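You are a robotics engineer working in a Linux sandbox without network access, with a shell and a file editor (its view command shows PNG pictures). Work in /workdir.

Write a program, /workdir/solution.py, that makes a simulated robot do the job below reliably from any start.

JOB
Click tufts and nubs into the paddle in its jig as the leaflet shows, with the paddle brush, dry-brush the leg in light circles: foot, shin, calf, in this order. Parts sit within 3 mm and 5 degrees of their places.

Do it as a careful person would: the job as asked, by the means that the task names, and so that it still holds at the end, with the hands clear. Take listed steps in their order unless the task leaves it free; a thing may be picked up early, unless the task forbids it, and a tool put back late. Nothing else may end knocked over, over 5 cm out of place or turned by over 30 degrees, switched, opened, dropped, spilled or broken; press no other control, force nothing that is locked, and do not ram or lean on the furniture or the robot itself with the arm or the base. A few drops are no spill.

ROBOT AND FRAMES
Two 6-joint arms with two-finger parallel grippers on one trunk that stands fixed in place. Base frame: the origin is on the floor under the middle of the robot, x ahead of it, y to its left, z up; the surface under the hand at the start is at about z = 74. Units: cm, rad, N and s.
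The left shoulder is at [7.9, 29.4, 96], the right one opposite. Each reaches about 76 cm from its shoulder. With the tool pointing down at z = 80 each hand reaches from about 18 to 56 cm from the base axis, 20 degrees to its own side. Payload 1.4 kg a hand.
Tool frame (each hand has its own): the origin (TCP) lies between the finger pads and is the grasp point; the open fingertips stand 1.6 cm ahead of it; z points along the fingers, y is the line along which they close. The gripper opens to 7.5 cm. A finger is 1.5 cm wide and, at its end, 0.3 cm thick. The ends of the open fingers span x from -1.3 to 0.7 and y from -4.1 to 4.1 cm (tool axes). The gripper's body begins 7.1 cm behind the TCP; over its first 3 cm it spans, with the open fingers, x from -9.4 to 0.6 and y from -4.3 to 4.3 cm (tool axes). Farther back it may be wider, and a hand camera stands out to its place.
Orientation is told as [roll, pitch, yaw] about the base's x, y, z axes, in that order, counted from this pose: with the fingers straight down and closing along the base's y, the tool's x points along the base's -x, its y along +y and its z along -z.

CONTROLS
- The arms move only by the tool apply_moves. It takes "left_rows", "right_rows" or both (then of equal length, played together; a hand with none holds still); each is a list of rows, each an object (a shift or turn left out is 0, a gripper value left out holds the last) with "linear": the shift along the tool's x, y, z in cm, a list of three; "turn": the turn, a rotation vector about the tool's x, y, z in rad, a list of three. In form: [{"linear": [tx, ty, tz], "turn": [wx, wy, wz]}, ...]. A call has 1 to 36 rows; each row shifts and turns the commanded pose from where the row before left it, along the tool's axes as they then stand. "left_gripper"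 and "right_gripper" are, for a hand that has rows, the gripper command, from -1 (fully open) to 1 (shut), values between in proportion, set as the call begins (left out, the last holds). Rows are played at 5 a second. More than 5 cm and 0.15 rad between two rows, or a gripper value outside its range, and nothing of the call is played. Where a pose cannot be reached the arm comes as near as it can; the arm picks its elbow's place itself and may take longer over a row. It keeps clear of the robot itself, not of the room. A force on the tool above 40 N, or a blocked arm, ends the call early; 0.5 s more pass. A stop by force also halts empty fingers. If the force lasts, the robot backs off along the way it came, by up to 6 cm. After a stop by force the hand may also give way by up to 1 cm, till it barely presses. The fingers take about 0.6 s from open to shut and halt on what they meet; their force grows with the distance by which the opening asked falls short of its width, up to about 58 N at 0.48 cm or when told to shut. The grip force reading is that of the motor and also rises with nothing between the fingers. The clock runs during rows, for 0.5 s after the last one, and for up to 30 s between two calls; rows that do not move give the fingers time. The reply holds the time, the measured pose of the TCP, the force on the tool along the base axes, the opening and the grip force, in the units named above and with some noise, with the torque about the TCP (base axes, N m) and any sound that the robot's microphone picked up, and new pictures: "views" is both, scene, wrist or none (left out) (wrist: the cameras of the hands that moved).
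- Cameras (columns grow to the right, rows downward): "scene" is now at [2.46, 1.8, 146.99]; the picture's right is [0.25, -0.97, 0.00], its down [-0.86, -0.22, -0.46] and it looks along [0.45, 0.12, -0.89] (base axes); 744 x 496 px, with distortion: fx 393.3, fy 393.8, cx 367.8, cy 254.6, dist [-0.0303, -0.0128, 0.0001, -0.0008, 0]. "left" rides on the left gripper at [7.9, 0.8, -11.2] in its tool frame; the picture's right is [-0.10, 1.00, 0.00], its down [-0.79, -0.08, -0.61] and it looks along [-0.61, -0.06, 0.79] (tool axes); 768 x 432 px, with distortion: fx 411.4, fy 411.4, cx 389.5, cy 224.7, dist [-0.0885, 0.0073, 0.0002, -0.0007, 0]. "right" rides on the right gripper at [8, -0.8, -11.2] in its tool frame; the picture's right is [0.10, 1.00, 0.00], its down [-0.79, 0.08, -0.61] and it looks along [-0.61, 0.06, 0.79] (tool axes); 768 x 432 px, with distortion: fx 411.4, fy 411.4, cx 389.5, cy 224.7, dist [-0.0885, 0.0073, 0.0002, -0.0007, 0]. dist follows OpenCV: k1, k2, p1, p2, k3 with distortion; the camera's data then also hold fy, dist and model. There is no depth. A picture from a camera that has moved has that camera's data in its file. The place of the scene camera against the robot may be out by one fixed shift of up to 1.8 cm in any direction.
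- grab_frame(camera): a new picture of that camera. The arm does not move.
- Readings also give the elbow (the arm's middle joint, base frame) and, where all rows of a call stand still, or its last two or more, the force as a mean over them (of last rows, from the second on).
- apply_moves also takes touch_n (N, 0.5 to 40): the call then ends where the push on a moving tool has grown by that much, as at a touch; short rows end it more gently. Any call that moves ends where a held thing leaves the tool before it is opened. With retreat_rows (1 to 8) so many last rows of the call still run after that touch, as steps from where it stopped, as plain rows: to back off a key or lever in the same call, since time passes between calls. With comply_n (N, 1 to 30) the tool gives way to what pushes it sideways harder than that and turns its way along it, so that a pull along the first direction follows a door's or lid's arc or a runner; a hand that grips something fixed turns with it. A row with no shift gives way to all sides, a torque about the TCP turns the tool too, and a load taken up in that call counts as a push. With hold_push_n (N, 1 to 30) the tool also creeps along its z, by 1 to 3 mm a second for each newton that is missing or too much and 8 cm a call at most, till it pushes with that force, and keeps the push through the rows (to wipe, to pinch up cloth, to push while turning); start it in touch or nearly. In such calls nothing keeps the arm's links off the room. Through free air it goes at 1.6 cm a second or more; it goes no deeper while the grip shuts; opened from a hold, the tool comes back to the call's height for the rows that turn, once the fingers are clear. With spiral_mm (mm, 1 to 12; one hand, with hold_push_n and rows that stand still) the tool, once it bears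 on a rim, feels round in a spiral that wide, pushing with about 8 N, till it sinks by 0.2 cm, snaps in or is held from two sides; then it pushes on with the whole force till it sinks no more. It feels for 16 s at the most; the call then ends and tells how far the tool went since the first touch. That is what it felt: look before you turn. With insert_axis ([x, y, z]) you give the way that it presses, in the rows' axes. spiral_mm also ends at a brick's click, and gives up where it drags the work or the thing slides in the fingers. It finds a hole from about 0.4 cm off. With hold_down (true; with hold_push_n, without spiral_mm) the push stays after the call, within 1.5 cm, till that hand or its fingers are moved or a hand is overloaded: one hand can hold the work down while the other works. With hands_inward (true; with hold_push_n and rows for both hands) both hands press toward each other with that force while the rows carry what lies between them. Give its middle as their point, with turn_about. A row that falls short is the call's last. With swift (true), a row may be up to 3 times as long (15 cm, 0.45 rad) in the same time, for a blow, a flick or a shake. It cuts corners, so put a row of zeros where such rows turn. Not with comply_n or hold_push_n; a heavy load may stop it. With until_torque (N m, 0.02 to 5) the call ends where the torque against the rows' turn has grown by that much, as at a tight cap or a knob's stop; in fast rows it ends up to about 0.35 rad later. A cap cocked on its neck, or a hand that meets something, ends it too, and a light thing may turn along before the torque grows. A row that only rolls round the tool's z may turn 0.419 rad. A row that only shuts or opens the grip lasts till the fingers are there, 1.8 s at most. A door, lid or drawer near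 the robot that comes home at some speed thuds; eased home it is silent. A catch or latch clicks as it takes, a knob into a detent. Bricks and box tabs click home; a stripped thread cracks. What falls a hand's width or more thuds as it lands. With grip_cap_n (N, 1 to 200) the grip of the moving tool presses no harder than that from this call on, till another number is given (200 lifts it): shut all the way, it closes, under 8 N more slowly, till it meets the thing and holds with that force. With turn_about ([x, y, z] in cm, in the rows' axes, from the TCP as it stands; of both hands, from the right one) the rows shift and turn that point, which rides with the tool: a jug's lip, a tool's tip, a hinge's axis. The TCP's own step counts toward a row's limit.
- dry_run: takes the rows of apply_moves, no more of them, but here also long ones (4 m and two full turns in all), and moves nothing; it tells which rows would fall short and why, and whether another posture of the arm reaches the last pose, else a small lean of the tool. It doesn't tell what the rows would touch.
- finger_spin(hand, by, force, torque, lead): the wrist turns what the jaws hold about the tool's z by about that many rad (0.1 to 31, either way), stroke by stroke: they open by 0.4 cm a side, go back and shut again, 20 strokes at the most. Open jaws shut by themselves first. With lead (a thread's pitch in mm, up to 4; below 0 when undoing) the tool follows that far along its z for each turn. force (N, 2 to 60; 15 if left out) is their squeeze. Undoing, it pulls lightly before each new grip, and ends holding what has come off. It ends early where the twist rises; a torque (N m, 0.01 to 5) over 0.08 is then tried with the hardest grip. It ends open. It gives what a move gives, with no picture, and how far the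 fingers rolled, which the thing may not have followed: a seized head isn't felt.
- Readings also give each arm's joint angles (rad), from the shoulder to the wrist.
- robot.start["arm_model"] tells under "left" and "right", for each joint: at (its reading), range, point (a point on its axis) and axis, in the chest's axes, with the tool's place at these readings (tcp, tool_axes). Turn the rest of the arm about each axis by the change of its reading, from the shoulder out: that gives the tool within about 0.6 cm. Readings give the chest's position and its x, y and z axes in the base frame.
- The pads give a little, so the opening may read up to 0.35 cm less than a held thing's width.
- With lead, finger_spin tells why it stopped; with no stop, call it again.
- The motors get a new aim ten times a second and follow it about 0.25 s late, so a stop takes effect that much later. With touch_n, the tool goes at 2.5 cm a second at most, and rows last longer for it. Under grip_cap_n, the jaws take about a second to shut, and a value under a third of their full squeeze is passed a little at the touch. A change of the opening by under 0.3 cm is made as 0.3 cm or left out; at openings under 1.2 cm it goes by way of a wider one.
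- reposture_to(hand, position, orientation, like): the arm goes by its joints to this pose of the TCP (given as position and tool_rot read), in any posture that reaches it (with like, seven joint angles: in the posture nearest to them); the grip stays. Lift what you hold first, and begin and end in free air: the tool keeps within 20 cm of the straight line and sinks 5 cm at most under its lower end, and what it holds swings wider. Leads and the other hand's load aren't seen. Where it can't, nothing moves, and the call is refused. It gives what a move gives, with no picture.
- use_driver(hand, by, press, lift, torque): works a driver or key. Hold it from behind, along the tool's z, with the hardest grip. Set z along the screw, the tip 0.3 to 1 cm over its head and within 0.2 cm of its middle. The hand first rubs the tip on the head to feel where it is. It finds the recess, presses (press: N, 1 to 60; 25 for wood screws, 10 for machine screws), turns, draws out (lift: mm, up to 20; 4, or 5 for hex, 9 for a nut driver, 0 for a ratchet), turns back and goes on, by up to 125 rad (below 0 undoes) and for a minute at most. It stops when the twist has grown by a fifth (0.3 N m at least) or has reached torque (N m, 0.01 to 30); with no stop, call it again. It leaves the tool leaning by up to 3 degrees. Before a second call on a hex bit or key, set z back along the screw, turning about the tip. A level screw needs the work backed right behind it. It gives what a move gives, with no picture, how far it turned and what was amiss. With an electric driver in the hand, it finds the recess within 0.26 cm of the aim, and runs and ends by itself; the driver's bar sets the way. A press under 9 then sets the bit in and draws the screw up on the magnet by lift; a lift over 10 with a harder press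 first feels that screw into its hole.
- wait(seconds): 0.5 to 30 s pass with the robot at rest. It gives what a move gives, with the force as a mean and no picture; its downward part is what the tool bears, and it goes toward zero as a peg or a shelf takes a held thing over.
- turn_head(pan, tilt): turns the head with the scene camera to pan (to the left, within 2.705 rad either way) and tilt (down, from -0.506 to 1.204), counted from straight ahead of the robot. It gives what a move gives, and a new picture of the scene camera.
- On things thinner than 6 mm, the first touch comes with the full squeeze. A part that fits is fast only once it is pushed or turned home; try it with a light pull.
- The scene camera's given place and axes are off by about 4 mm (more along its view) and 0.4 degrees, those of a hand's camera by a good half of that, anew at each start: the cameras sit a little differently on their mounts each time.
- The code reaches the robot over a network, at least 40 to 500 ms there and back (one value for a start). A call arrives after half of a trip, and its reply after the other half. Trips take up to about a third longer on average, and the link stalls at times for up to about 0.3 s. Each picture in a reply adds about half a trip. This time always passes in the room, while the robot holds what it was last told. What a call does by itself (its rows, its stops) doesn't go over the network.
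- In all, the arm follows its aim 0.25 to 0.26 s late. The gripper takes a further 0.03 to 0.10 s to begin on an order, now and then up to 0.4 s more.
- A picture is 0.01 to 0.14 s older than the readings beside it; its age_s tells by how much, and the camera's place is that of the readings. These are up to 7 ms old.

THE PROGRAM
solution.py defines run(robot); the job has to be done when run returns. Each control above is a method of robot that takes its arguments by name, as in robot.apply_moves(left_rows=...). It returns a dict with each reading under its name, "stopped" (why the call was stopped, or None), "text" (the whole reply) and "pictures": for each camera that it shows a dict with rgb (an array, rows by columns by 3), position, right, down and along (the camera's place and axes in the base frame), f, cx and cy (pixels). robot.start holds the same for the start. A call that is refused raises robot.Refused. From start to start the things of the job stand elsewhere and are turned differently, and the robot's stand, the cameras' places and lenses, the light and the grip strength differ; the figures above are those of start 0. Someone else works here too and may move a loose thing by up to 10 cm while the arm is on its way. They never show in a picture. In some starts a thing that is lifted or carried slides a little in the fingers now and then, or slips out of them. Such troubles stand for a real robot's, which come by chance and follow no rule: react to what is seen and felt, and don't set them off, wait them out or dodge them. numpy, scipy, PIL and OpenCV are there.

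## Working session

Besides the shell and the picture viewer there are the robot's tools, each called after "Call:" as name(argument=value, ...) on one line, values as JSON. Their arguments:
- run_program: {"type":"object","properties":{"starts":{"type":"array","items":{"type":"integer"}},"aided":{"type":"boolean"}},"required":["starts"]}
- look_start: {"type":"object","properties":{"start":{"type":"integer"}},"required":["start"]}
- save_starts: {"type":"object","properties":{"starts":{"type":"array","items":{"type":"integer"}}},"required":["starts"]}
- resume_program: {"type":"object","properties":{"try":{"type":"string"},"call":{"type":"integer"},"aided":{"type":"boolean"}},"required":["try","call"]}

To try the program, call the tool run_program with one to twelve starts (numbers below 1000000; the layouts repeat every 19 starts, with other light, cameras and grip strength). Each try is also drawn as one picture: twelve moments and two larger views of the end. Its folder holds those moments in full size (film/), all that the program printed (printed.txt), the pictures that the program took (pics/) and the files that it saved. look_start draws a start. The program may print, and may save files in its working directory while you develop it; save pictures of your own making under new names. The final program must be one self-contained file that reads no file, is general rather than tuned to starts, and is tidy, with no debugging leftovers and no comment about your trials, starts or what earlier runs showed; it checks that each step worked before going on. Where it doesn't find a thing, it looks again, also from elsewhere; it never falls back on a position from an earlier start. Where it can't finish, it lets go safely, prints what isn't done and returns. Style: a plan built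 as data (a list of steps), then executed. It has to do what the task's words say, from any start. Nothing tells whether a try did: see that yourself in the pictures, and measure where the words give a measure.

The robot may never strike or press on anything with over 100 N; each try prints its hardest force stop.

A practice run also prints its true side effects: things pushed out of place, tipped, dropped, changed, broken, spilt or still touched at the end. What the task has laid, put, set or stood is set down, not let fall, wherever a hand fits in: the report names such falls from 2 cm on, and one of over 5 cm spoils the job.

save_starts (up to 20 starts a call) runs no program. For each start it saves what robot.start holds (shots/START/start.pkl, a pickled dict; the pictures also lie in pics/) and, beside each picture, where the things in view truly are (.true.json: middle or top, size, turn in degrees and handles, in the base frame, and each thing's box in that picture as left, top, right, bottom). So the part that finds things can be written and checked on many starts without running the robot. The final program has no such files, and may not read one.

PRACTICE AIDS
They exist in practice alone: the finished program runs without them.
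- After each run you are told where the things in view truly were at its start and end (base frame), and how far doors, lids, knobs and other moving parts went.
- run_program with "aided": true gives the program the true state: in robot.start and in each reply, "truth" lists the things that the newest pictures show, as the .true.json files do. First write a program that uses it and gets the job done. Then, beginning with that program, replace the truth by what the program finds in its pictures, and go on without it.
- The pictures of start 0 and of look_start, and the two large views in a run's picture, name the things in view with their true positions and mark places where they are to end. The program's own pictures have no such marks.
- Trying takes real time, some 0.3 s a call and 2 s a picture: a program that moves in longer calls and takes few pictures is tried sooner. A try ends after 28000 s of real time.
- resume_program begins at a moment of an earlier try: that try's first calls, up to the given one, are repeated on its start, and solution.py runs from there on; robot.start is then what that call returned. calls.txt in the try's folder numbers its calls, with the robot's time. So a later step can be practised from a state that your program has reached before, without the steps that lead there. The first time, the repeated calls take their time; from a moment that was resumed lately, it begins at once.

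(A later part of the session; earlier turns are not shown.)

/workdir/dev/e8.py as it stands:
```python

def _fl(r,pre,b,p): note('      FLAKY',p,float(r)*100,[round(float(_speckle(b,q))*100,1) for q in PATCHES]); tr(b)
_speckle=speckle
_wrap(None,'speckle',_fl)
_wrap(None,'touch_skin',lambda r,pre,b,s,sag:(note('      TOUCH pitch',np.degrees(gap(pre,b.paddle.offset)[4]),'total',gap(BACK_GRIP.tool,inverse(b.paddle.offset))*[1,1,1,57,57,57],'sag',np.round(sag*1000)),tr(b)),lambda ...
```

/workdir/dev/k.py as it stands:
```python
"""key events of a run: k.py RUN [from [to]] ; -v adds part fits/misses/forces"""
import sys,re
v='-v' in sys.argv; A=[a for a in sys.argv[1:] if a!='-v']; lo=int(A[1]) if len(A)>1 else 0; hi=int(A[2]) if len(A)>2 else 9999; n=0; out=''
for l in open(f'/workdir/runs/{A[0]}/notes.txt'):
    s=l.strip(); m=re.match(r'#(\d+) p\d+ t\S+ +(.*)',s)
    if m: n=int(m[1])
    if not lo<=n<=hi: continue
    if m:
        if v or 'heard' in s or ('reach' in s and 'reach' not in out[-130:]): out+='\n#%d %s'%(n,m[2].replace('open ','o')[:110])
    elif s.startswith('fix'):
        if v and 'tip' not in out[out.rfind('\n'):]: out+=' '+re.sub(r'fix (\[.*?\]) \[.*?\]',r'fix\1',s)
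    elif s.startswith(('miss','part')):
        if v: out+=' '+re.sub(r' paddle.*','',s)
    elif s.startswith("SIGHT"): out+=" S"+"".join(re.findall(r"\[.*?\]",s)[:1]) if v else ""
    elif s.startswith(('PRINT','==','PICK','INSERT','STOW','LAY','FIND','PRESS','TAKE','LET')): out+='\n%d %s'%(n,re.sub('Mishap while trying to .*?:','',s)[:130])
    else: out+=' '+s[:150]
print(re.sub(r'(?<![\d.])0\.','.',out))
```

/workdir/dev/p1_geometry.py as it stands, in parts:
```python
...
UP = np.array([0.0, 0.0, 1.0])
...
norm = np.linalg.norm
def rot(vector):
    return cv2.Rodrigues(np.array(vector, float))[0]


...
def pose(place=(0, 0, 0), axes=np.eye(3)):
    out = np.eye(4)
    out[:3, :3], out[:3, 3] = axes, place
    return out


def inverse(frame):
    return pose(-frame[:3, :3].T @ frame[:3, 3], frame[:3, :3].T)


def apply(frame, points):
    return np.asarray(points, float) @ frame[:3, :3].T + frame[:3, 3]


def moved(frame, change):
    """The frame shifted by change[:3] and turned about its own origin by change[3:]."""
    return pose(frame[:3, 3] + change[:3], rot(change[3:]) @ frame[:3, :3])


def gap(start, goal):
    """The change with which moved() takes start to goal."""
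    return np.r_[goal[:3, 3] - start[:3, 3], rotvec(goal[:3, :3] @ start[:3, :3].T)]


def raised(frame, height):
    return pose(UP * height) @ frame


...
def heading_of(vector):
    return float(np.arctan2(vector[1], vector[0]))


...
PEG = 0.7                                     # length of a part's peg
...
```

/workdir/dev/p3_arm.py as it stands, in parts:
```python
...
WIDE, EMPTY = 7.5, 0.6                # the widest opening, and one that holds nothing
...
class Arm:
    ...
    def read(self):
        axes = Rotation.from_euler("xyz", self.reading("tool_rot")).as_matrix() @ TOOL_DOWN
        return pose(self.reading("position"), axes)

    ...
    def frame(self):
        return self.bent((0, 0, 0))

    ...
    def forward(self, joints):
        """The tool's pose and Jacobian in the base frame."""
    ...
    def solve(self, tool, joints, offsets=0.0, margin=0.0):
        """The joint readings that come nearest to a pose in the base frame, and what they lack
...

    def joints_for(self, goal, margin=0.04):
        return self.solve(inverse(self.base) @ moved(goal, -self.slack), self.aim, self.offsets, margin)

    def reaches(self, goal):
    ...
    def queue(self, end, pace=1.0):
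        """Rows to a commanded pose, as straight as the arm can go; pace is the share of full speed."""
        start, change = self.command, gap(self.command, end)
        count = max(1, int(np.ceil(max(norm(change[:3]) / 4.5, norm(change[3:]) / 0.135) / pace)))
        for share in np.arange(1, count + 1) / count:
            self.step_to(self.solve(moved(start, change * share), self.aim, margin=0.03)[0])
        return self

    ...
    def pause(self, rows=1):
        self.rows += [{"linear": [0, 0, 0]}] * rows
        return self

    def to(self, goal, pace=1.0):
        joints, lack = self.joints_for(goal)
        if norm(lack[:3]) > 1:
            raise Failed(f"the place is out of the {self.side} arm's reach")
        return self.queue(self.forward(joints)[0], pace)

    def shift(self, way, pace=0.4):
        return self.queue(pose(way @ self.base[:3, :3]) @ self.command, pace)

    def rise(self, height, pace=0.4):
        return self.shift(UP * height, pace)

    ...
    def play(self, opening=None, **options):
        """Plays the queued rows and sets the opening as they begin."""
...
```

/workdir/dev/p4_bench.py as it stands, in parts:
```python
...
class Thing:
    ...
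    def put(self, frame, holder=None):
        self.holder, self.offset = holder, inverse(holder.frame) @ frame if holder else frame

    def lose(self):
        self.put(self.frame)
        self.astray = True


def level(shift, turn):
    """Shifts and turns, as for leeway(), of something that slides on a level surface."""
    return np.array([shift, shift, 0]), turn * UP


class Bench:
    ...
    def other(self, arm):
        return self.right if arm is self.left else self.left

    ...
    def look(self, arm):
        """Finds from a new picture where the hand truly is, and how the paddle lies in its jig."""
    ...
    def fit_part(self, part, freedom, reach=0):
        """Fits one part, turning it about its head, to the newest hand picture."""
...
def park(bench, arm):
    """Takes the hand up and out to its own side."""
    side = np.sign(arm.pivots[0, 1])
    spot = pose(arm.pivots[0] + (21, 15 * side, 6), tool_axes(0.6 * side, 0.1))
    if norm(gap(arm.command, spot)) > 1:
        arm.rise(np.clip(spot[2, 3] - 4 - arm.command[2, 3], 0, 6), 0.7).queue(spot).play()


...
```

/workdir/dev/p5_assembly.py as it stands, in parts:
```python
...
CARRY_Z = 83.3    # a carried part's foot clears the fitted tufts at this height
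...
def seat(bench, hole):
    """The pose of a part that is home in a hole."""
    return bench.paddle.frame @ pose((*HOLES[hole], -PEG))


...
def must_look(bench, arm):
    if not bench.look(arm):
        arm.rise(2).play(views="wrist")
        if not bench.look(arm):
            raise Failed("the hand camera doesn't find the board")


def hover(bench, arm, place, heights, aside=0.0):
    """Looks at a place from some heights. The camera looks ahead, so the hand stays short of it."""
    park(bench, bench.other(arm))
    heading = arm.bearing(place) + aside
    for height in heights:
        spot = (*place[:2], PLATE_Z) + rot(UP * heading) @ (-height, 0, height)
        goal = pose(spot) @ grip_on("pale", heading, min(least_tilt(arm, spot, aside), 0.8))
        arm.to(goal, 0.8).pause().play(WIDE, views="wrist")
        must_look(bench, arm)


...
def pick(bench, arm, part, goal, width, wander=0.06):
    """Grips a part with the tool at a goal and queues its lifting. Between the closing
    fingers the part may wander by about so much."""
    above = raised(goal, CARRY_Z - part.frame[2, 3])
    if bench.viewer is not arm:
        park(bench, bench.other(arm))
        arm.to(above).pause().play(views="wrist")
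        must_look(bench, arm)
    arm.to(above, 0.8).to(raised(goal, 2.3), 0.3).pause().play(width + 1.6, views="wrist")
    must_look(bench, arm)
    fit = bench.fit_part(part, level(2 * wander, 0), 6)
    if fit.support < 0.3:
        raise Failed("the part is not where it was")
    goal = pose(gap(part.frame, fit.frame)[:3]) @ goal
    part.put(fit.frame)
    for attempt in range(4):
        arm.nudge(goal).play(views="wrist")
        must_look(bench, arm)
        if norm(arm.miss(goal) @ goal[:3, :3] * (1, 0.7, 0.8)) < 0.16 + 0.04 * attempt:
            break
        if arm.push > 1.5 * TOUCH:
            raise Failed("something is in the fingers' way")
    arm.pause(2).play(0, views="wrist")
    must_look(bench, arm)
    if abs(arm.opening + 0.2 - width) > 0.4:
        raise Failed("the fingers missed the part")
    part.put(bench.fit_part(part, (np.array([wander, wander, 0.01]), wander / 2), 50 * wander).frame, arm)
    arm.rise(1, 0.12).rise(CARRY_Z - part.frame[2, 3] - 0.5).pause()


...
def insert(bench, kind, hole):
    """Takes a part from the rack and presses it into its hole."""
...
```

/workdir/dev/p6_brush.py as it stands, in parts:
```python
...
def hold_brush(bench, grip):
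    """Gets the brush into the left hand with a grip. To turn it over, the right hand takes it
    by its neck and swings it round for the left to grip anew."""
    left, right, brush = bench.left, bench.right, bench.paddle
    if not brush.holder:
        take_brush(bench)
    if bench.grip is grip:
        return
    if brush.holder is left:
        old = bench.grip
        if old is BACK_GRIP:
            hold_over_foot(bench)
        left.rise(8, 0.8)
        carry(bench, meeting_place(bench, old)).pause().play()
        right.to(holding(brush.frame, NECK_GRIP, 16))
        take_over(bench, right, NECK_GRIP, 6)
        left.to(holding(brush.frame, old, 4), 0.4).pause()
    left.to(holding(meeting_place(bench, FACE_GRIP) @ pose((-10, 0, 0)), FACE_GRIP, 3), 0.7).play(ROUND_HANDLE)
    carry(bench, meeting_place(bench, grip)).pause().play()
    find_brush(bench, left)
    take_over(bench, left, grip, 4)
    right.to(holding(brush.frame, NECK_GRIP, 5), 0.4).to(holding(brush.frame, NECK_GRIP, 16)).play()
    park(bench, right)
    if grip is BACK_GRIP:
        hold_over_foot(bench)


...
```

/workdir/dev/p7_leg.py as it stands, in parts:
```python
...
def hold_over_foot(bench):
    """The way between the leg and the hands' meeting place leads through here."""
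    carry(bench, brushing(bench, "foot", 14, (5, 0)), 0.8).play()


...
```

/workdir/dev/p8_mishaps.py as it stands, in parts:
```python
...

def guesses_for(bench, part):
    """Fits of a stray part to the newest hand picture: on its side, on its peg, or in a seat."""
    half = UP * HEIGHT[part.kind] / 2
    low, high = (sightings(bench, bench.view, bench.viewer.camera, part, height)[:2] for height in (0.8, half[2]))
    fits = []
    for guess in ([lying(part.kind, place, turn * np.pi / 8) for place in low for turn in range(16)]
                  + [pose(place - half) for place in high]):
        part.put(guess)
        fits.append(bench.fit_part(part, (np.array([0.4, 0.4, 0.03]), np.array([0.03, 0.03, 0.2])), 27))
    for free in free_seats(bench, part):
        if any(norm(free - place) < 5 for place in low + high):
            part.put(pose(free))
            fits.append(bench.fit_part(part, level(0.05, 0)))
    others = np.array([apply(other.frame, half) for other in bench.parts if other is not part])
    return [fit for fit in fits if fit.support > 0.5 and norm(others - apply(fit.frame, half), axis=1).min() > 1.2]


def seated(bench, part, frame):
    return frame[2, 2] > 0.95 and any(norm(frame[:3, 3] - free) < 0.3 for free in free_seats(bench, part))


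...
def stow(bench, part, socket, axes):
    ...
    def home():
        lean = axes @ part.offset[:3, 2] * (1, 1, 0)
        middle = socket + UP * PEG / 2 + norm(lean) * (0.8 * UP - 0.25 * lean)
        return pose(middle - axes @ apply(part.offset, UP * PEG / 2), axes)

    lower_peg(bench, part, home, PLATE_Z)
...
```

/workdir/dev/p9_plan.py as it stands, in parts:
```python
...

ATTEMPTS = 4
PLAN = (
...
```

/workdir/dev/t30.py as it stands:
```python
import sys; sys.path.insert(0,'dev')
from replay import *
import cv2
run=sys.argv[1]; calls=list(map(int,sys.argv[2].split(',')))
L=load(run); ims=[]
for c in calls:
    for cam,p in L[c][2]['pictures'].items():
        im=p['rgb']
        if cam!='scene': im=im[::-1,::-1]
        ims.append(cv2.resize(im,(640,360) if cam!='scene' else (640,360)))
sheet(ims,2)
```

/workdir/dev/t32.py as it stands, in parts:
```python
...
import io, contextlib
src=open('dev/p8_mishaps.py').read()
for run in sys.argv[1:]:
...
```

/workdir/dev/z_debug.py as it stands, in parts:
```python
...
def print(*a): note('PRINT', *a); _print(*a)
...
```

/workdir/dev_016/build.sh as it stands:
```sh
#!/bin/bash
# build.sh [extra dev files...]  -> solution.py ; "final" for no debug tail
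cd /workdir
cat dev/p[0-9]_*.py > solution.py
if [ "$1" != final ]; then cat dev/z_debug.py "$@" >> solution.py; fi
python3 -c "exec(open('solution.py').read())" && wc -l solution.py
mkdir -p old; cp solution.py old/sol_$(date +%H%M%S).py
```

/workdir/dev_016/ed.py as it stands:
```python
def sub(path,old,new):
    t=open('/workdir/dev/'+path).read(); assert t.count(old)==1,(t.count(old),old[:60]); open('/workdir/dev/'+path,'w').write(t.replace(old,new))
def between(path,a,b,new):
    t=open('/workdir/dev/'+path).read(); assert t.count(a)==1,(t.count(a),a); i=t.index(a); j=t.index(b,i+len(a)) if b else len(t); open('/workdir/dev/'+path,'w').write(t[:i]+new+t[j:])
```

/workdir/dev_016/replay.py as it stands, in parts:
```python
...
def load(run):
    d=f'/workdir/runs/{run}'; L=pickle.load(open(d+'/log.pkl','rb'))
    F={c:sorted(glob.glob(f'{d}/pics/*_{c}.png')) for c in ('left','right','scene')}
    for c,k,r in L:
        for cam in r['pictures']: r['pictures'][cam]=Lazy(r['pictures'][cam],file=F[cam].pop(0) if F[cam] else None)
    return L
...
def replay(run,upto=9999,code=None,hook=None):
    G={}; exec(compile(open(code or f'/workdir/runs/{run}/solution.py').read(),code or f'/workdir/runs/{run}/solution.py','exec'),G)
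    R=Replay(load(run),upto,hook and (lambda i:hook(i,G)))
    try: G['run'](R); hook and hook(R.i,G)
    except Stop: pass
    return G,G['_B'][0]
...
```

```bash
cd /workdir; python3 - <<'EOF'
import sys; sys.path.insert(0,'dev')
from ed import *
sub('p3_arm.py','''    def joints_for(self, goal, margin=0.04):
        return self.solve(inverse(self.base) @ moved(goal, -self.slack), self.aim, self.offsets, margin)
''','''    def seed(self, tool):
        """The joint angles from which to solve for a pose in the base frame."""
        if norm(gap(self.command, tool)[3:]) < 1:
            return self.aim
        return np.r_[self.axes[0, 2] * heading_of(tool[:3, 3] - self.pivots[0]), self.zero[1:5], 0]

    def joints_for(self, goal, margin=0.04):
        tool = inverse(self.base) @ moved(goal, -self.slack)
        return self.solve(tool, self.seed(tool), self.offsets, margin)
''')
sub('p3_arm.py','''        count = max(1, int(np.ceil(max(norm(change[:3]) / 4.5''','''        halfway = self.forward((self.aim + self.solve(end, self.seed(end))[0]) / 2)[0]
        if gap(start, halfway)[3:] @ change[3:] < -1:     # the wrist can't roll the short way round
            change[3:] *= 1 - 2 * np.pi / norm(change[3:])
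        count = max(1, int(np.ceil(max(norm(change[:3]) / 4.5''')
sub('p5_assembly.py','''    if not bench.look(arm):
        arm.rise(2).play(views="wrist")
''','''    """Looks, if need be again from higher up and, where the hand is free, from farther back."""
    if not bench.look(arm):
        back = 5 * arm.frame[:3, 0] * (1, 1, 0) * (arm.frame[2, 3] > CARRY_Z + 1)
        arm.rise(2).shift(back).pause().play(views="wrist")
''')
sub('p5_assembly.py','''    if bench.viewer is not arm:
        park(bench, bench.other(arm))
        arm.to(above).pause().play(views="wrist")
        must_look(bench, arm)
''','''    if bench.viewer is not arm or part.astray:
        park(bench, bench.other(arm))
        arm.to(raised(above, 1), 0.8).pause().play(views="wrist")
        bench.look(arm)
''')
sub('p8_mishaps.py','''    park(bench, bench.other(arm))
    arm.to(raised(tool, 8), 0.7).pause().play(views="wrist")
    must_look(bench, arm)
    pick(''','''    pick(''')
sub('p8_mishaps.py','''def guesses_for(bench, part):
    """Fits of a stray part to the newest hand picture: on its side, on its peg, or in a seat."""''','''def foot_in(socket, axis):
    """Where the foot of a part is that leans in a socket."""
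    lean = axis * (1, 1, 0)
    return socket + (UP - axis) * PEG / 2 + norm(lean) * (0.8 * UP - 0.25 * lean)


def guesses_for(bench, part):
    """Fits of a stray part to the newest hand picture: on its side, on its peg, in a seat or leaning in one."""''')
sub('p8_mishaps.py','''            fits.append(bench.fit_part(part, level(0.05, 0)))
''','''            fits.append(bench.fit_part(part, level(0.05, 0)))
        if any(norm(free - place) < 2.5 for place in low):
            for turn, lean in product(range(12), (0.65, 1.05)):
                axes = rot(UP * turn * np.pi / 6) @ rot([0, lean, 0])
                part.put(pose(foot_in(free, axes[:, 2]), axes))
                fits.append(bench.fit_part(part, (0.05, 0.1)))
''')
sub('p8_mishaps.py','''        lean = axes @ part.offset[:3, 2] * (1, 1, 0)
        middle = socket + UP * PEG / 2 + norm(lean) * (0.8 * UP - 0.25 * lean)
        return pose(middle - axes @ apply(part.offset, UP * PEG / 2), axes)
''','''        return pose(foot_in(socket, axes @ part.offset[:3, 2]) - axes @ part.offset[:3, 3], axes)
''')
sub('p9_plan.py','ATTEMPTS = 4','ATTEMPTS = 6')
EOF
dev/build.sh dev/r0.py dev/e8.py; python3 dev/mock.py 46.4 15.3 "
hold_brush(b,BACK_GRIP); put_back(b); clear_hands(b)
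a=b.left; print('roll'); P=(-10,-25,86)
for h,t in ((-1.6,.1),(1.4,-.6),(-1.7,.7)): a.to(pose(P,tool_axes(a.bearing(P)+h,t))).play()
park(b,a)" 2>&1 | cut -c1-130
cat > dev/t33.py <<'EOF'
"""re-evaluates find_part of old logs with the new guesses_for"""
import sys; sys.path.insert(0,'dev')
from replay import *
import io, contextlib,re
src=open('dev/p8_mishaps.py').read(); src=src[src.index('def foot_in'):src.index('def seated')]
for run in sys.argv[1:]:
    def hook(i,G):
        if i==0: exec(src,G)
    with contextlib.redirect_stdout(io.StringIO()): G,b=replay(run.split(':')[0],int(run.split(':')[1]),hook=hook)
    print(*[l.strip() for l in G['_OUT'] if 'FOUND' in l or 'TRUE' in l or 'Traceback' in l],sep='\n')
EOF
python3 dev/t33.py 022_start3:70 022_start14:79
```

```text
1748 solution.py
  left rows 7 low 96.4 xmax -3.6 margin 0.18 hands 19.0 brush-other 99.0 [-0.62 0.02 1.79 1.23 1.57 -0.02]
  right rows 9 low 96.4 xmax -5.9 margin 0.16 hands 43.7 brush-other 99.0 [-0.62 0.02 1.80 1.23 1.57 -0.02]
  left rows 11 low 83.8 xmax -9.2 margin 0.39 hands 49.7 brush-other 99.0 [0.57 0.04 2.31 0.45 1.78 0.53]
  left rows 4 low 78.8 xmax -9.3 margin 0.65 hands 49.9 brush-other 99.0 [0.57 0.18 2.40 0.22 1.78 0.53]
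  left rows 6 low 75.8 xmax -9.3 margin 0.61 hands 50.8 brush-other 99.0 [0.57 0.28 2.44 0.08 1.78 0.53]
  left rows 2 low 75.8 xmax -9.3 margin 0.61 hands 52.5 brush-other 99.0 [0.57 0.28 2.44 0.08 1.78 0.53]
  left rows 6 low 76.4 xmax 6.2 margin 0.62 hands 51.4 brush-other 55.9 [0.57 0.12 2.37 0.31 1.78 0.53]
  left rows 13 low 83.4 xmax 6.6 margin 0.60 hands 47.3 brush-other 42.0 [0.43 0.03 1.80 0.94 1.28 -0.07]
  right rows 29 low 96.2 xmax -7.0 margin 0.26 hands 4.9 brush-other 3.5 [0.89 0.02 2.51 -0.71 1.50 -1.59]
  right rows 6 low 94.7 xmax -3.8 margin 0.47 hands 1.2 brush-other 1.6 [0.91 0.26 2.30 -0.74 1.51 -1.59]
  right rows 2 low 96.2 xmax -3.8 margin 0.47 hands 1.9 brush-other 0.1 [0.91 0.26 2.30 -0.74 1.51 -1.59]
  left rows 1 low 96.2 xmax -4.5 margin 0.60 hands 1.1 brush-other 1.2 [0.43 0.03 1.80 0.94 1.28 -0.07]
  left rows 8 low 97.4 xmax -3.9 margin 0.39 hands 1.5 brush-other 1.3 [0.31 -0.31 1.98 1.14 1.24 -0.18]
  right rows 24 low 85.2 xmax 5.2 margin 0.55 hands 7.5 brush-other 4.0 [0.76 0.21 2.15 -0.54 1.37 0.18]
  left rows 8 low 99.0 xmax -0.7 margin 0.43 hands 1.2 brush-other 2.2 [0.39 0.09 1.53 0.97 1.25 -0.04]
  left rows 4 low 99.0 xmax 2.4 margin 0.58 hands 0.9 brush-other 1.2 [0.42 0.23 1.40 0.95 1.26 -0.01]
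  left rows 2 low 99.0 xmax 2.4 margin 0.59 hands 1.6 brush-other 0.1 [0.42 0.23 1.40 0.95 1.26 -0.01]
  right rows 1 low 91.5 xmax -3.3 margin 0.91 hands 2.4 brush-other 1.6 [0.76 0.21 2.15 -0.54 1.37 0.18]
  right rows 6 low 91.9 xmax -4.2 margin 0.49 hands 3.1 brush-other 1.7 [0.61 -0.47 2.56 -0.25 1.22 0.14]
  right rows 15 low 95.4 xmax -10.3 margin 0.31 hands 13.7 brush-other 11.9 [-0.62 0.02 1.80 1.23 1.57 -0.02]
  left rows 25 low 85.3 xmax 2.3 margin 0.34 hands 49.2 brush-other 45.4 [-0.73 0.21 1.96 1.20 0.85 1.24]
  left rows 1 low 93.2 xmax -0.9 margin 0.34 hands 74.2 brush-other 60.6 [-0.73 0.21 1.96 1.20 0.85 1.24]
  left rows 36 low 85.3 xmax 2.4 margin 0.03 hands 48.1 brush-other 45.1 [0.42 0.23 1.40 0.94 1.26 -0.01]
  left rows 1 low 85.3 xmax 2.4 margin 0.59 hands 48.1 brush-other 45.1 [0.42 0.23 1.40 0.94 1.26 -0.01]
  right rows 20 low 93.0 xmax -6.5 margin 0.35 hands 5.5 brush-other 3.5 [0.72 -0.02 2.34 -0.49 1.33 0.17]
  right rows 6 low 91.5 xmax -3.3 margin 0.75 hands 2.4 brush-other 1.6 [0.76 0.21 2.15 -0.54 1.37 0.18]
  right rows 2 low 91.5 xmax -4.0 margin 0.90 hands 1.6 brush-other 0.1 [0.76 0.21 2.15 -0.54 1.37 0.18]
  left rows 1 low 99.0 xmax 2.4 margin 0.59 hands 0.9 brush-other 1.2 [0.42 0.23 1.40 0.94 1.26 -0.01]
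  left rows 9 low 99.0 xmax 1.3 margin 0.39 hands 0.9 brush-other 1.2 [0.31 -0.31 1.98 1.14 1.24 -0.18]
  right rows 24 low 85.2 xmax 5.3 margin 0.47 hands 7.5 brush-other 4.0 [0.91 0.26 2.30 -0.74 1.51 -1.59]
  left rows 6 low 99.0 xmax -3.9 margin 0.41 hands 2.3 brush-other 2.0 [0.40 0.05 1.63 1.10 1.26 -0.10]
  left rows 4 low 96.3 xmax -4.1 margin 0.49 hands 1.2 brush-other 1.2 [0.43 0.03 1.80 0.93 1.27 -0.07]
  left rows 2 low 96.7 xmax -4.5 margin 0.60 hands 2.0 brush-other 0.1 [0.43 0.03 1.80 0.93 1.27 -0.07]
  right rows 1 low 94.7 xmax -3.8 margin 0.47 hands 1.4 brush-other 1.6 [0.91 0.26 2.30 -0.74 1.51 -1.59]
  right rows 6 low 95.1 xmax -4.7 margin 0.29 hands 2.4 brush-other 1.7 [0.86 -0.51 2.76 -0.43 1.46 -1.60]
  right rows 24 low 96.4 xmax -10.3 margin 0.26 hands 12.3 brush-other 11.9 [-0.62 0.02 1.80 1.23 1.57 -0.02]
  left rows 10 low 86.0 xmax 6.6 margin 0.66 hands 48.8 brush-other 44.6 [0.57 -0.01 2.26 0.54 1.79 0.53]
  left rows 4 low 80.0 xmax 6.2 margin 0.66 hands 51.1 brush-other 56.2 [0.57 0.14 2.39 0.26 1.79 0.53]
  left rows 5 low 77.5 xmax 6.2 margin 0.62 hands 52.5 brush-other 57.6 [0.57 0.22 2.43 0.14 1.79 0.53]
  left rows 4 low 75.9 xmax 6.2 margin 0.61 hands 53.3 brush-other 58.4 [0.57 0.28 2.45 0.07 1.79 0.53]
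  left rows 1 low 75.9 xmax -9.4 margin 0.61 hands 52.4 brush-other 99.0 [0.57 0.28 2.45 0.07 1.79 0.53]
  left rows 8 low 77.5 xmax -0.3 margin 0.62 hands 50.8 brush-other 99.0 [0.43 0.27 1.91 0.59 1.73 0.40]
  left rows 10 low 89.5 xmax -0.3 margin 0.31 hands 50.5 brush-other 99.0 [-0.62 0.02 1.79 1.23 1.57 -0.02]
roll
  left rows 24 low 84.4 xmax -0.1 margin 0.17 hands 23.6 brush-other 99.0 [0.97 1.04 0.73 1.37 1.47 -1.55]
  left rows 30 low 83.7 xmax 2.3 margin 0.03 hands 23.3 brush-other 99.0 [0.67 1.27 0.51 1.50 1.01 1.17]
  left rows 29 low 83.4 xmax 3.9 margin 0.03 hands 27.1 brush-other 99.0 [0.78 1.11 0.66 1.50 0.90 -1.86]
  left rows 26 low 87.1 xmax 3.6 margin 0.03 hands 27.2 brush-other 99.0 [-0.62 0.02 1.80 1.23 1.57 -0.02]
FOUND [-15.29 -20.01 77.41] [-0.98 0.22 0.01]
TRUE massage nub [-0.07 -0.58 -0.30] 90
FOUND [-10.75 -25.04 77.40] [-0.88 -0.48 -0.00]
TRUE massage nub [-0.06 -0.45 -0.21] 90
FOUND [-14.77 -22.84 77.38] [-0.77 -0.42 0.48]
TRUE massage nub [-0.14 -0.44 -0.21] 61
Traceback (most recent call last):
  File "/workdir/runs/022_start3/solution.py", line 1707, in run
    try: _run(robot)
         ~~~~^^^^^^^
  File "/workdir/runs/022_start3/solution.py", line 1651, in run
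    if not carry_out(bench, *entry):
           ~~~~~~~~~^^^^^^^^^^^^^^^
  File "/workdir/runs/022_start3/solution.py", line 1641, in carry_out
    step(bench, *arguments)
    ~~~~^^^^^^^^^^^^^^^^^^^
  File "/workdir/runs/022_start3/solution.py", line 1700, in g
    note('==', title); return f(b, *a)
                              ~^^^^^^^
  File "/workdir/runs/022_start3/solution.py", line 1061, in click_in
    stand_up(bench, part)
    ~~~~~~~~^^^^^^^^^^^^^
  File "/workdir/runs/022_start3/solution.py", line 1555, in stand_up
    take_stray_part(bench, relief, part, ways)
    ~~~~~~~~~~~~~~~^^^^^^^^^^^^^^^^^^^^^^^^^^^
  File "/workdir/runs/022_start3/solution.py", line 1539, in take_stray_part
    must_look(bench, arm)
    ~~~~~~~~~^^^^^^^^^^^^
  File "/workdir/runs/022_start3/solution.py", line 886, in must_look
    if not bench.look(arm):
           ~~~~~~~~~~^^^^^
  File "/workdir/runs/022_start3/solution.py", line 1669, in g
    r = f(*a, **k)
  File "/workdir/runs/022_start3/solution.py", line 661, in look
    self.view, self.viewer = self.link.view(arm.side), arm
                             ~~~~~~~~~~~~~~^^^^^^^^^^
  File "/workdir/runs/022_start3/solution.py", line 385, in view
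    return View(self.reply["pictures"][camera])
                ~~~~~~~~~~~~~~~~~~~~~~^^^^^^^^
KeyError: 'right'
FOUND [-14.30 -22.70 77.37] [-0.63 0.78 -0.03]
TRUE massage nub [0.31 0.55 -0.35] 86
FOUND [-13.88 -21.92 77.37] [0.60 0.65 0.47]
TRUE massage nub [0.58 0.14 -0.24] 60
Traceback (most recent call last):
  File "/workdir/runs/022_start14/solution.py", line 1707, in run
    try: _run(robot)
         ~~~~^^^^^^^
  File "/workdir/runs/022_start14/solution.py", line 1651, in run
    if not carry_out(bench, *entry):
           ~~~~~~~~~^^^^^^^^^^^^^^^
  File "/workdir/runs/022_start14/solution.py", line 1641, in carry_out
    step(bench, *arguments)
    ~~~~^^^^^^^^^^^^^^^^^^^
  File "/workdir/runs/022_start14/solution.py", line 1700, in g
    note('==', title); return f(b, *a)
                              ~^^^^^^^
  File "/workdir/runs/022_start14/solution.py", line 1061, in click_in
    stand_up(bench, part)
    ~~~~~~~~^^^^^^^^^^^^^
  File "/workdir/runs/022_start14/solution.py", line 1555, in stand_up
    take_stray_part(bench, relief, part, ways)
    ~~~~~~~~~~~~~~~^^^^^^^^^^^^^^^^^^^^^^^^^^^
  File "/workdir/runs/022_start14/solution.py", line 1539, in take_stray_part
    must_look(bench, arm)
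    ~~~~~~~~~^^^^^^^^^^^^
  File "/workdir/runs/022_start14/solution.py", line 886, in must_look
    if not bench.look(arm):
           ~~~~~~~~~~^^^^^
  File "/workdir/runs/022_start14/solution.py", line 1669, in g
    r = f(*a, **k)
  File "/workdir/runs/022_start14/solution.py", line 661, in look
    self.view, self.viewer = self.link.view(arm.side), arm
                             ~~~~~~~~~~~~~~^^^^^^^^^^
  File "/workdir/runs/022_start14/solution.py", line 385, in view
    return View(self.reply["pictures"][camera])
                ~~~~~~~~~~~~~~~~~~~~~~^^^^^^^^
KeyError: 'right'
```

```bash
cd /workdir; python3 - <<'EOF'
import sys; sys.path.insert(0,'dev')
from ed import *
sub('p6_brush.py','''            hold_over_foot(bench)
        left.rise(8, 0.8)
''','''            hold_over_foot(bench)
        else:
            left.rise(8, 0.8)
''')
EOF
cat > dev/e13.py <<'EOF'

PLAN=[("open",lambda b:b.left.rise(5).play(WIDE),())]+PLAN[:1]+[("assume",assume,()),("lose",lambda b:b.paddle.lose(),())]+PLAN[1:4]+PLAN[17:]
EOF
dev/build.sh dev/r0.py dev/e8.py dev/e13.py; python3 dev/k.py 016_start102 172 178 -v | cut -c1-170; ls runs/016_start102/film; python3 dev/t30.py 016_start102 175,176 2>&1 | tail -1
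```

```text
1751 solution.py

#172 L4 o5.00 F[-.7, -.7, 2.4] fix[.13 -.06 -.01] tip [-14.38 -.12 79.18] sup .79 miss [.19 .10 -3.21]
#173 L6 o5.00 F[.1, -.7, 3.2] fix[-.17 -.02 .08] tip [-14.28 -.00 76.12] sup .77
#174 L2 o2.33 F[-.7, -.6, 2.4] GRIP [-.11 -.00 .10 -.00 .22 .00]
#175 L6 o2.33 F[.5, -.7, -3.6] fix[-.15 .22 -.02] tip [-14.52 .28 80.66] sup .78 BRUSH True .95 [-.16 -.00 -.02 .05 -.57 .11]
175 == turn the bristles down
#176 L13 o.00 F[.9, -.1, -2.4] heard: thud | stopped in row 5 (left hand): the held thing left the tool; the com
00_0s.png
01_17s.png
02_43s.png
03_63s.png
04_81s.png
05_109s.png
06_131s.png
07_166s.png
08_197s.png
09_234s.png
10_294s.png
11_333s.png
```

Call:
resume_program(try="016_start102", call=176, aided=true)

```text
start 102: the program ran to its end; ended at 580 s after 114 calls; force stops 0; side effects: none; picture: runs/023_start102/film.png
truly, at the start (base frame, cm): massage nub middle [37.0, -2.2, 77.2], turned -90.0 degrees; massage nub middle [44.5, -7.7, 77.2], turned -90.0 degrees; massage nub middle [52.0, 8.8, 77.2], turned -90.0 degrees; pale bristle tuft middle [37.0, 8.8, 77.5], turned -90.0 degrees; dark bristle tuft middle [44.5, 3.3, 77.5], turned -90.0 degrees; pale bristle tuft middle [52.0, -7.7, 77.5], turned -90.0 degrees; dark bristle tuft middle [37.0, -7.7, 77.5], turned -90.0 degrees; pale bristle tuft middle [44.5, -2.2, 77.5], turned -90.0 degrees; dark bristle tuft middle [52.0, -2.2, 77.5], turned -90.0 degrees; pale bristle tuft middle [52.0, 3.3, 77.5], turned -90.0 degrees; dark bristle tuft middle [37.0, 3.3, 77.5], turned -90.0 degrees; pale bristle tuft middle [44.5, 8.8, 77.5], turned -90.0 degrees; paddle brush middle [44.3, 20.3, 77.4], turned -90.0 degrees; practice leg middle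 [44.5, 49.3, 77.3], turned -90.0 degrees; brush work board middle [44.5, 28.8, 75.7], turned -90.0 degrees; purple face cloth middle [35.3, -31.5, 76.8], its own corners [[37.5, -20.3, 74.3], [41.1, -32.0, 74.5], [31.8, -43.0, 74.3], [41.6, -29.8, 78.6]], 21% lying open
truly, at the end (base frame, cm): massage nub middle [53.8, 20.2, 78.8], turned -54.0 degrees; massage nub middle [51.6, 20.2, 78.8], turned -50.0 degrees; massage nub middle [49.4, 20.2, 78.8], turned -71.0 degrees; pale bristle tuft middle [56.5, 20.2, 79.1], turned -66.0 degrees; dark bristle tuft middle [50.5, 22.7, 79.1], turned -63.0 degrees; pale bristle tuft middle [48.3, 21.9, 79.1], turned -61.0 degrees; dark bristle tuft middle [55.1, 22.0, 79.1], turned -77.0 degrees; pale bristle tuft middle [52.9, 22.7, 79.1], turned -58.0 degrees; dark bristle tuft middle [50.5, 17.7, 79.1], turned -76.0 degrees; pale bristle tuft middle [48.3, 18.4, 79.1], turned -48.0 degrees; dark bristle tuft middle [55.1, 18.4, 79.1], turned -18.0 degrees; pale bristle tuft middle [52.9, 17.6, 79.1], turned -55.0 degrees; paddle brush middle [44.6, 20.1, 77.4], turned -90.0 degrees; practice leg middle [44.5, 49.3, 77.3], turned -90.0 degrees; rose soap pack middle [32.5, -54.5, 75.4], turned -87.0 degrees; purple face cloth middle [35.3, -31.5, 76.8], its own corners [[37.5, -20.3, 74.3], [41.1, -32.0, 74.5], [31.8, -43.0, 74.3], [41.6, -29.8, 78.6]], 21% lying open
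Mishap while trying to put the brush back: the brush doesn't lie flat in its jig.
Done.
```

```bash
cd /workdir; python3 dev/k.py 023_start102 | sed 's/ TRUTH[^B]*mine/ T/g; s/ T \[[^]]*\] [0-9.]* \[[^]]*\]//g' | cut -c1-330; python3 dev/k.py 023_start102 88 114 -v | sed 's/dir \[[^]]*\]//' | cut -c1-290
```

```text
2 == open
3 == find the board
7 == assume
7 == lose
7 == find the leg
8 == check the right hand against the board
10 == check the left hand against the board
13 == take the brush
13 TAKE_BRUSH
13 FIND_STRAY_BRUSH BRUSH True .8 [-.35 .01 .35 -7.01 -1.01 -1.27] BRUSH True .81 [.08 -.04 -.10 -.06 .09 -.02] BRUSH True .78 [-.00 .08 -.04 -.22 -.45 -.27] GRIP [-.05 .00 .02 -.00 .85 -.00] BRUSH True .91 [-.04 .03 .11 -.18 -.17 .45]
21 == turn the bristles down
22 TAKE_OVER BRUSH True .88 [.07 -.27 .40 .72 .96 -.09] BRUSH True .82 [.12 .05 -.07 .20 -.24 -.34] BRUSH True .84 [-.11 -.01 .02 -.00 .08 .18] GRIP [.16 -.05 .00 -.00 .00 .41] BRUSH True .99 [.19 .33 -.06 -.27 .57 -.88]
30 TAKE_OVER BRUSH True .89 [.15 -.25 .32 .76 -.28 .13] BRUSH False .45 [-.00 .00 -.00 .00 .00 .00] BRUSH False .43 [-.00 .00 -.00 .00 .00 .00] GRIP [.01 .00 -.14 -.00 1.00 -.00]
38 == brush the foot FLAKY foot 17.09 [17.1, 25.1, 1.2]
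50 == brush the shin FLAKY shin 21.26 [13.9, 21.3, 25.7]
62 == brush the calf FLAKY calf 24.24 [.5, 1.6, 24.2]
73 == turn the bristles up
75 TAKE_OVER BRUSH True .84 [-1.09 .20 -.16 .43 -1.61 .50] BRUSH True .76 [.09 .07 -.07 -.18 .03 .16] GRIP [-.39 .09 -.00 -.00 -.00 -1.04] BRUSH True .88 [-.40 -.22 -.63 -1.92 .23 .09]
82 TAKE_OVER BRUSH True .81 [-.09 -.04 -.21 .26 -.04 -.34] BRUSH True .86 [.26 -.09 -.13 .44 -.36 -.54] BRUSH True .86 [.33 .05 -.25 -.67 .02 -.78] BRUSH True .95 [.43 -.07 -.14 -.28 .07 -1.08] GRIP [-.29 .00 .12 -.00 1.14 .00]
90 == put the brush back BRUSH True .97 [-.30 -.06 .08 -.49 .23 -.79] BRUSH True .96 [.02 .00 -.01 -.02 -.05 .01] BRUSH True .83 [.55 -.01 .06 -.53 .97 -.04]
96 PRINT  the brush doesn't lie flat in its jig. RECOVER
100 == put the brush back
100 TAKE_BRUSH
100 FIND_STRAY_BRUSH BRUSH True .78 [-.12 .08 .09 -.29 -.19 -.04] BRUSH True .78 [.01 .03 .00 -.07 .26 -.18] BRUSH True .74 [.13 -.05 -.19 .10 -.68 .09] GRIP [.05 -.00 .03 .00 .78 .00] BRUSH True .93 [-.13 .04 .11 .63 .19 .86] BRUSH True .97 [-.01 -.00 .00 -.09 .01 -.03] BRUSH True .95 [.01 .00 -.01 .09 .01 .01] BRUSH True .82 [
113 == take the hands away
114 PRINT Done.

#88 R1 o5.00 F[-.4, -4.8, -2.9] GRIP [-.29 .00 .12 -.00 1.14 .00]
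#89 R7 o5.00 F[-1.4, .2, .8]
#90 R24 o5.00 F[-1.6, .8, -1.8]
90 == put the brush back
#91 L10 o2.33 F[-.8, -.1, 1.0] fix[.43 -.04 .48] tip [-15.05 -.03 86.64] sup .87 BRUSH True .97 [-.30 -.06 .08 -.49 .23 -.79] TRUTH [43.6, 20.1, 88.0] 2 [86.8, 89.1]  mine [-7.63 -.18 87.95] 1.1 [1.00 -.02 -.01]
#92 L4 o2.33 F[-.5, .2, .9] fix[-.10 .07 .14] tip [-15.30 .18 80.18] sup .83 BRUSH True .96 [.02 .00 -.01 -.02 -.05 .01] TRUTH [43.6, 20.2, 81.3] 2 [80.1, 82.6]  mine [-7.85 .09 81.38] 1.6 [1.00 -.01 -.03] miss [.83 -.02 -2.30]
#93 L5 o2.33 F[-2.1, .5, .0] miss [.13 -.01 -1.59]
#94 L4 o2.33 F[-1.8, 1.2, 2.0]
#95 L1 o5.03 F[-.6, -.3, 2.4]
#96 L8 o5.03 F[-1.6, -1.0, -.2] fix[.35 .01 .00] tip [-5.10 -.07 86.92] sup .92 BRUSH True .83 [.55 -.01 .06 -.53 .97 -.04] TRUTH [44.8, 20.3, 77.4] 0 [76.6, 78.2]  mine [-6.46 -.02 77.41] 1.1 [1.00 -.00 -.02]
96 PRINT  the brush doesn't lie flat in its jig. RECOVER
#97 L1 o6.03 F[-4.7, 1.3, .0]
#98 L9 o6.03 F[-2.9, -1.2, -.9]
#99 R1 o5.99 F[-.2, -.6, .0]
#100 turn_head
100 == put the brush back
100 TAKE_BRUSH
100 FIND_STRAY_BRUSH
#101 turn_head S[-6.31 -.19 78.20]
#102 L10 o7.51 F[-2.7, .8, .6] fix[-.45 -.07 .02] tip [-13.08 2.20 88.92] sup .84 BRUSH True .78 [-.12 .08 .09 -.29 -.19 -.04] TRUTH [44.8, 20.3, 77.4] 0 [76.6, 78.2]  mine [-6.68 .05 77.50] .4 [1.00 -.00 .00]
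#103 L4 o5.00 F[3.6, -1.4, -.3] fix[.13 .19 -.08] tip [-14.39 .31 83.96] sup .82 BRUSH True .78 [.01 .03 .00 -.07 .26 -.18] TRUTH [44.8, 20.3, 77.4] 0 [76.6, 78.2]  mine [-6.67 .07 77.49] .4 [1.00 -.00 -.00]
#104 L4 o5.00 F[-1.4, .1, 2.2] fix[.12 -.01 -.06] tip [-14.32 .07 79.30] sup .87 BRUSH True .74 [.13 -.05 -.19 .10 -.68 .09] TRUTH [44.8, 20.3, 77.4] 0 [76.6, 78.2]  mine [-6.54 .03 77.33] .7 [1.00 -.00 .01] miss [.40 -.03 -3.48]
#105 L7 o5.00 F[-.9, 1.5, 4.2] fix[-.04 -.09 .16] tip [-13.98 -.06 75.81] sup .72 TRUTH [44.8, 20.3, 77.4] 0 [76.6, 78.2]  mine [-6.54 .03 77.33] .7 [1.00 -.00 .01]
#106 L2 o2.33 F[.7, .5, 3.5] GRIP [.05 -.00 .03 .00 .78 .00]
#107 L6 o2.33 F[.1, .2, -4.2] fix[-.09 .06 -.20] tip [-14.08 .12 80.33] sup .81 BRUSH True .93 [-.13 .04 .11 .63 .19 .86] TRUTH [44.5, 20.3, 81.9] 0 [81.0, 82.8]  mine [-6.85 .16 81.86] .3 [1.00 .00 .00]
#108 L3 o2.33 F[.4, -.3, -4.6] fix[.14 .07 -.05] tip [-14.37 .17 85.77] sup .86 BRUSH True .97 [-.01 -.00 .00 -.09 .01 -.03] TRUTH [44.1, 20.4, 87.3] 1 [86.3, 88.2]  mine [-7.13 .19 87.26] .4 [1.00 .00 -.01]
#109 L4 o2.33 F[-.9, .5, .2] fix[-.21 .13 .33] tip [-15.11 .31 80.35] sup .79 BRUSH True .95 [.01 .00 -.01 .09 .01 .01] TRUTH [43.7, 20.3, 81.6] 2 [80.4, 82.7]  mine [-7.85 .30 81.72] 1.3 [1.00 -.00 -.02] miss [.83 -.28 -2.66]
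#110 L6 o2.33 F[-5.5, 1.4, 3.0] miss [.06 -.21 -1.48]
#111 L4 o2.33 F[-2.6, 2.6, 2.3]
#112 L1 o5.03 F[.0, .6, 1.7]
#113 L8 o5.03 F[-4.2, .6, -.6] fix[.41 -.30 -.08] tip [-4.78 -.38 87.21] sup .91 BRUSH True .82 [.36 -.17 .04 -.43 .73 .21] TRUTH [44.6, 20.1, 77.4] 0 [76.6, 78.2]  mine [-6.65 -.17 77.40] .9 [1.00 .00 -.01]
113 == take the hands away
#114 L10 o5.03 F[-1.6, -1.7, -1.6]
114 PRINT Done.
```

View /workdir/runs/023_start102/film.png

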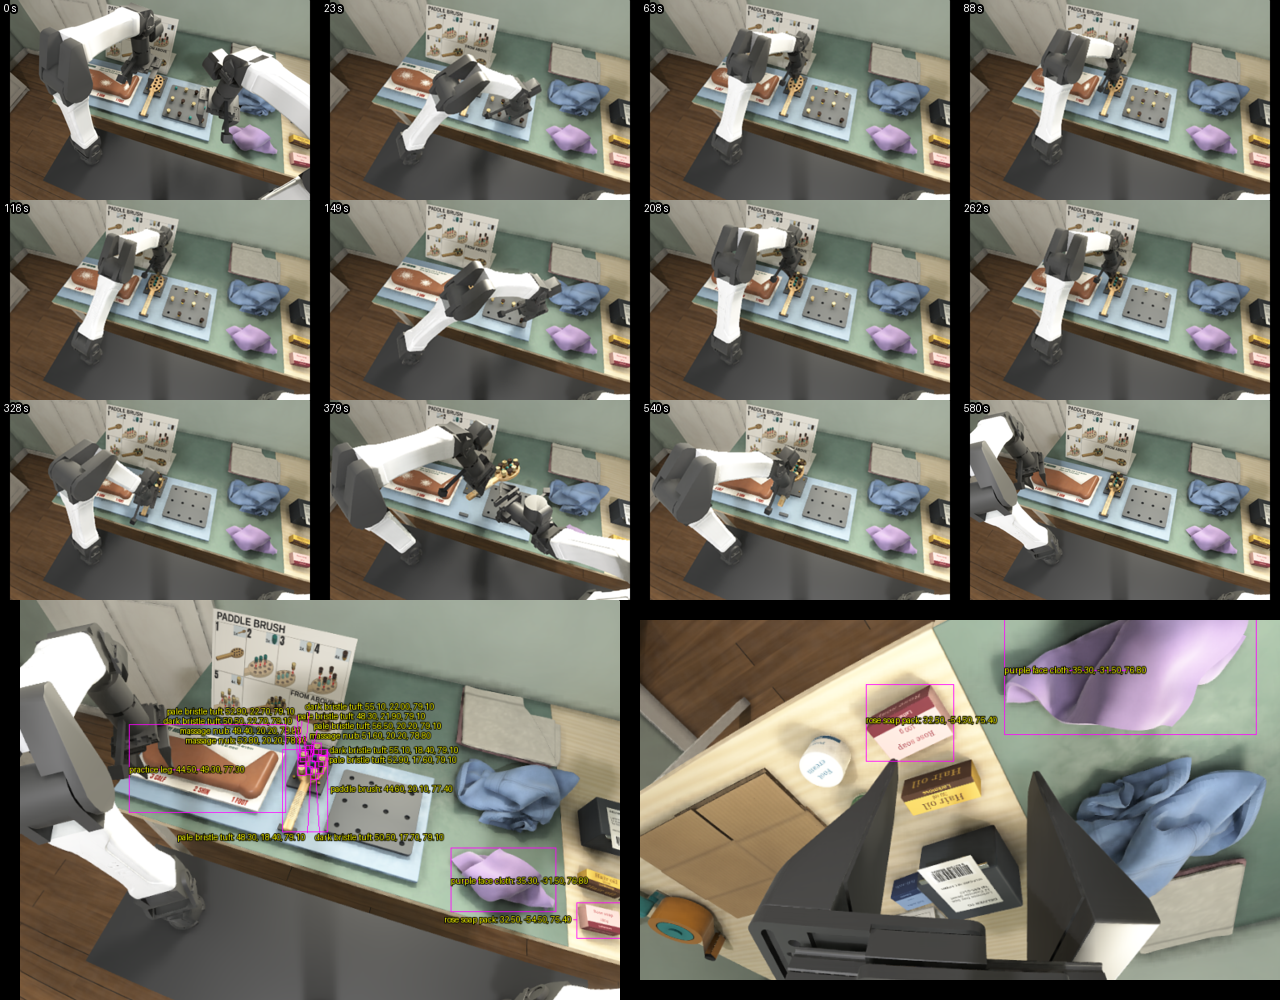

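```bash
cd /workdir; python3 dev/k.py 023_start102 82 88 -v | sed 's/TRUTH\([^]]*\]\).*mine \[[^]]*\] [0-9.]* \[[^]]*\]/T\1/' | cut -c1-200;  python3 dev/k.py 023_start102 30 35 -v | sed 's/TRUTH\([^]]*\]\).*mine \[[^]]*\] [0-9.]* \[[^]]*\]/T\1/' | cut -c1-200; python3 - <<'EOF'
import sys; sys.path.insert(0,'dev')
from replay import *
L=load('023_start102')
for c in range(82,89): r=L[c][2]; print(c,r['left_position'],r['left_tool_rot'],r['right_position'],r['right_ft_force'])
EOF
python3 dev/replay.py 3 0.7 full 023_start102:32,84,86 >/dev/null
```

```text
#82 grab_frame BRUSH True .88 [-.40 -.22 -.63 -1.92 .23 .09] T [40.0, 8.1, 97.1]
82 TAKE_OVER
#83 L6 o5.00 F[-3.7, 1.2, -1.8] BRUSH True .81 [-.09 -.04 -.21 .26 -.04 -.34] T [40.0, 8.1, 97.0] miss [-.99 -1.27 -3.80]
#84 L4 o5.00 F[3.1, 1.2, 2.6] BRUSH True .86 [.26 -.09 -.13 .44 -.36 -.54] T [40.1, 7.9, 97.0] miss [.73 -.30 -.41]
#85 L2 o5.00 F[-4.0, 4.2, .3] BRUSH True .86 [.33 .05 -.25 -.67 .02 -.78] T [40.3, 7.7, 96.8] miss [.47 -.39 -.08]
#86 L2 o5.00 F[-3.2, 4.4, 1.0] BRUSH True .95 [.43 -.07 -.14 -.28 .07 -1.08] T [40.6, 7.3, 96.7]
#87 L2 o2.33 F[-5.8, 3.8, -.8]
#88 R1 o5.00 F[-.4, -4.8, -2.9] GRIP [-.29 .00 .12 -.00 1.14 .00]

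#30 grab_frame BRUSH True .99 [.19 .33 -.06 -.27 .57 -.88] T [39.8, 8.1, 97.6]
30 TAKE_OVER
#31 L8 o5.03 F[-3.4, 2.2, -2.4] BRUSH True .89 [.15 -.25 .32 .76 -.28 .13] T [39.8, 8.1, 97.6] miss [3.37 -2.97 -.70]
#32 L5 o5.03 F[-4.2, 2.9, -1.0] BRUSH False .45 [-.00 .00 -.00 .00 .00 .00] T [39.8, 8.2, 97.7] miss [-.04 .04 -.43]
#33 L2 o5.03 F[4.1, -.7, 2.5] BRUSH False .43 [-.00 .00 -.00 .00 .00 .00] T [39.8, 8.2, 97.7]
#34 L2 o2.29 F[3.0, -1.0, 1.9]
#35 R1 o5.03 F[-1.1, 1.4, .7] GRIP [.01 .00 -.14 -.00 1.00 -.00]
82 [26.48, 18.25, 101.92] [-0.239, -0.468, -0.473] [39.27, 8.51, 97.6] [0.0, -0.8, 1.2]
83 [34.26, 13.13, 101.57] [-0.307, -0.419, -0.462] [39.26, 8.48, 97.6] [0.4, -1.0, 0.7]
84 [32.8, 11.84, 98.02] [-0.319, -0.405, -0.466] [39.34, 8.37, 97.57] [-0.1, -1.5, 0.8]
85 [33.35, 11.74, 97.43] [-0.314, -0.396, -0.461] [39.49, 8.18, 97.38] [0.6, -2.1, -0.8]
86 [33.67, 11.51, 97.33] [-0.304, -0.394, -0.464] [39.73, 7.88, 97.3] [1.2, -3.1, -0.2]
87 [33.92, 11.29, 97.34] [-0.307, -0.403, -0.468] [39.56, 8.11, 97.37] [0.1, -2.1, 0.2]
88 [33.96, 11.33, 97.32] [-0.305, -0.401, -0.459] [39.57, 8.13, 97.45] [-0.4, -4.8, -2.9]
```

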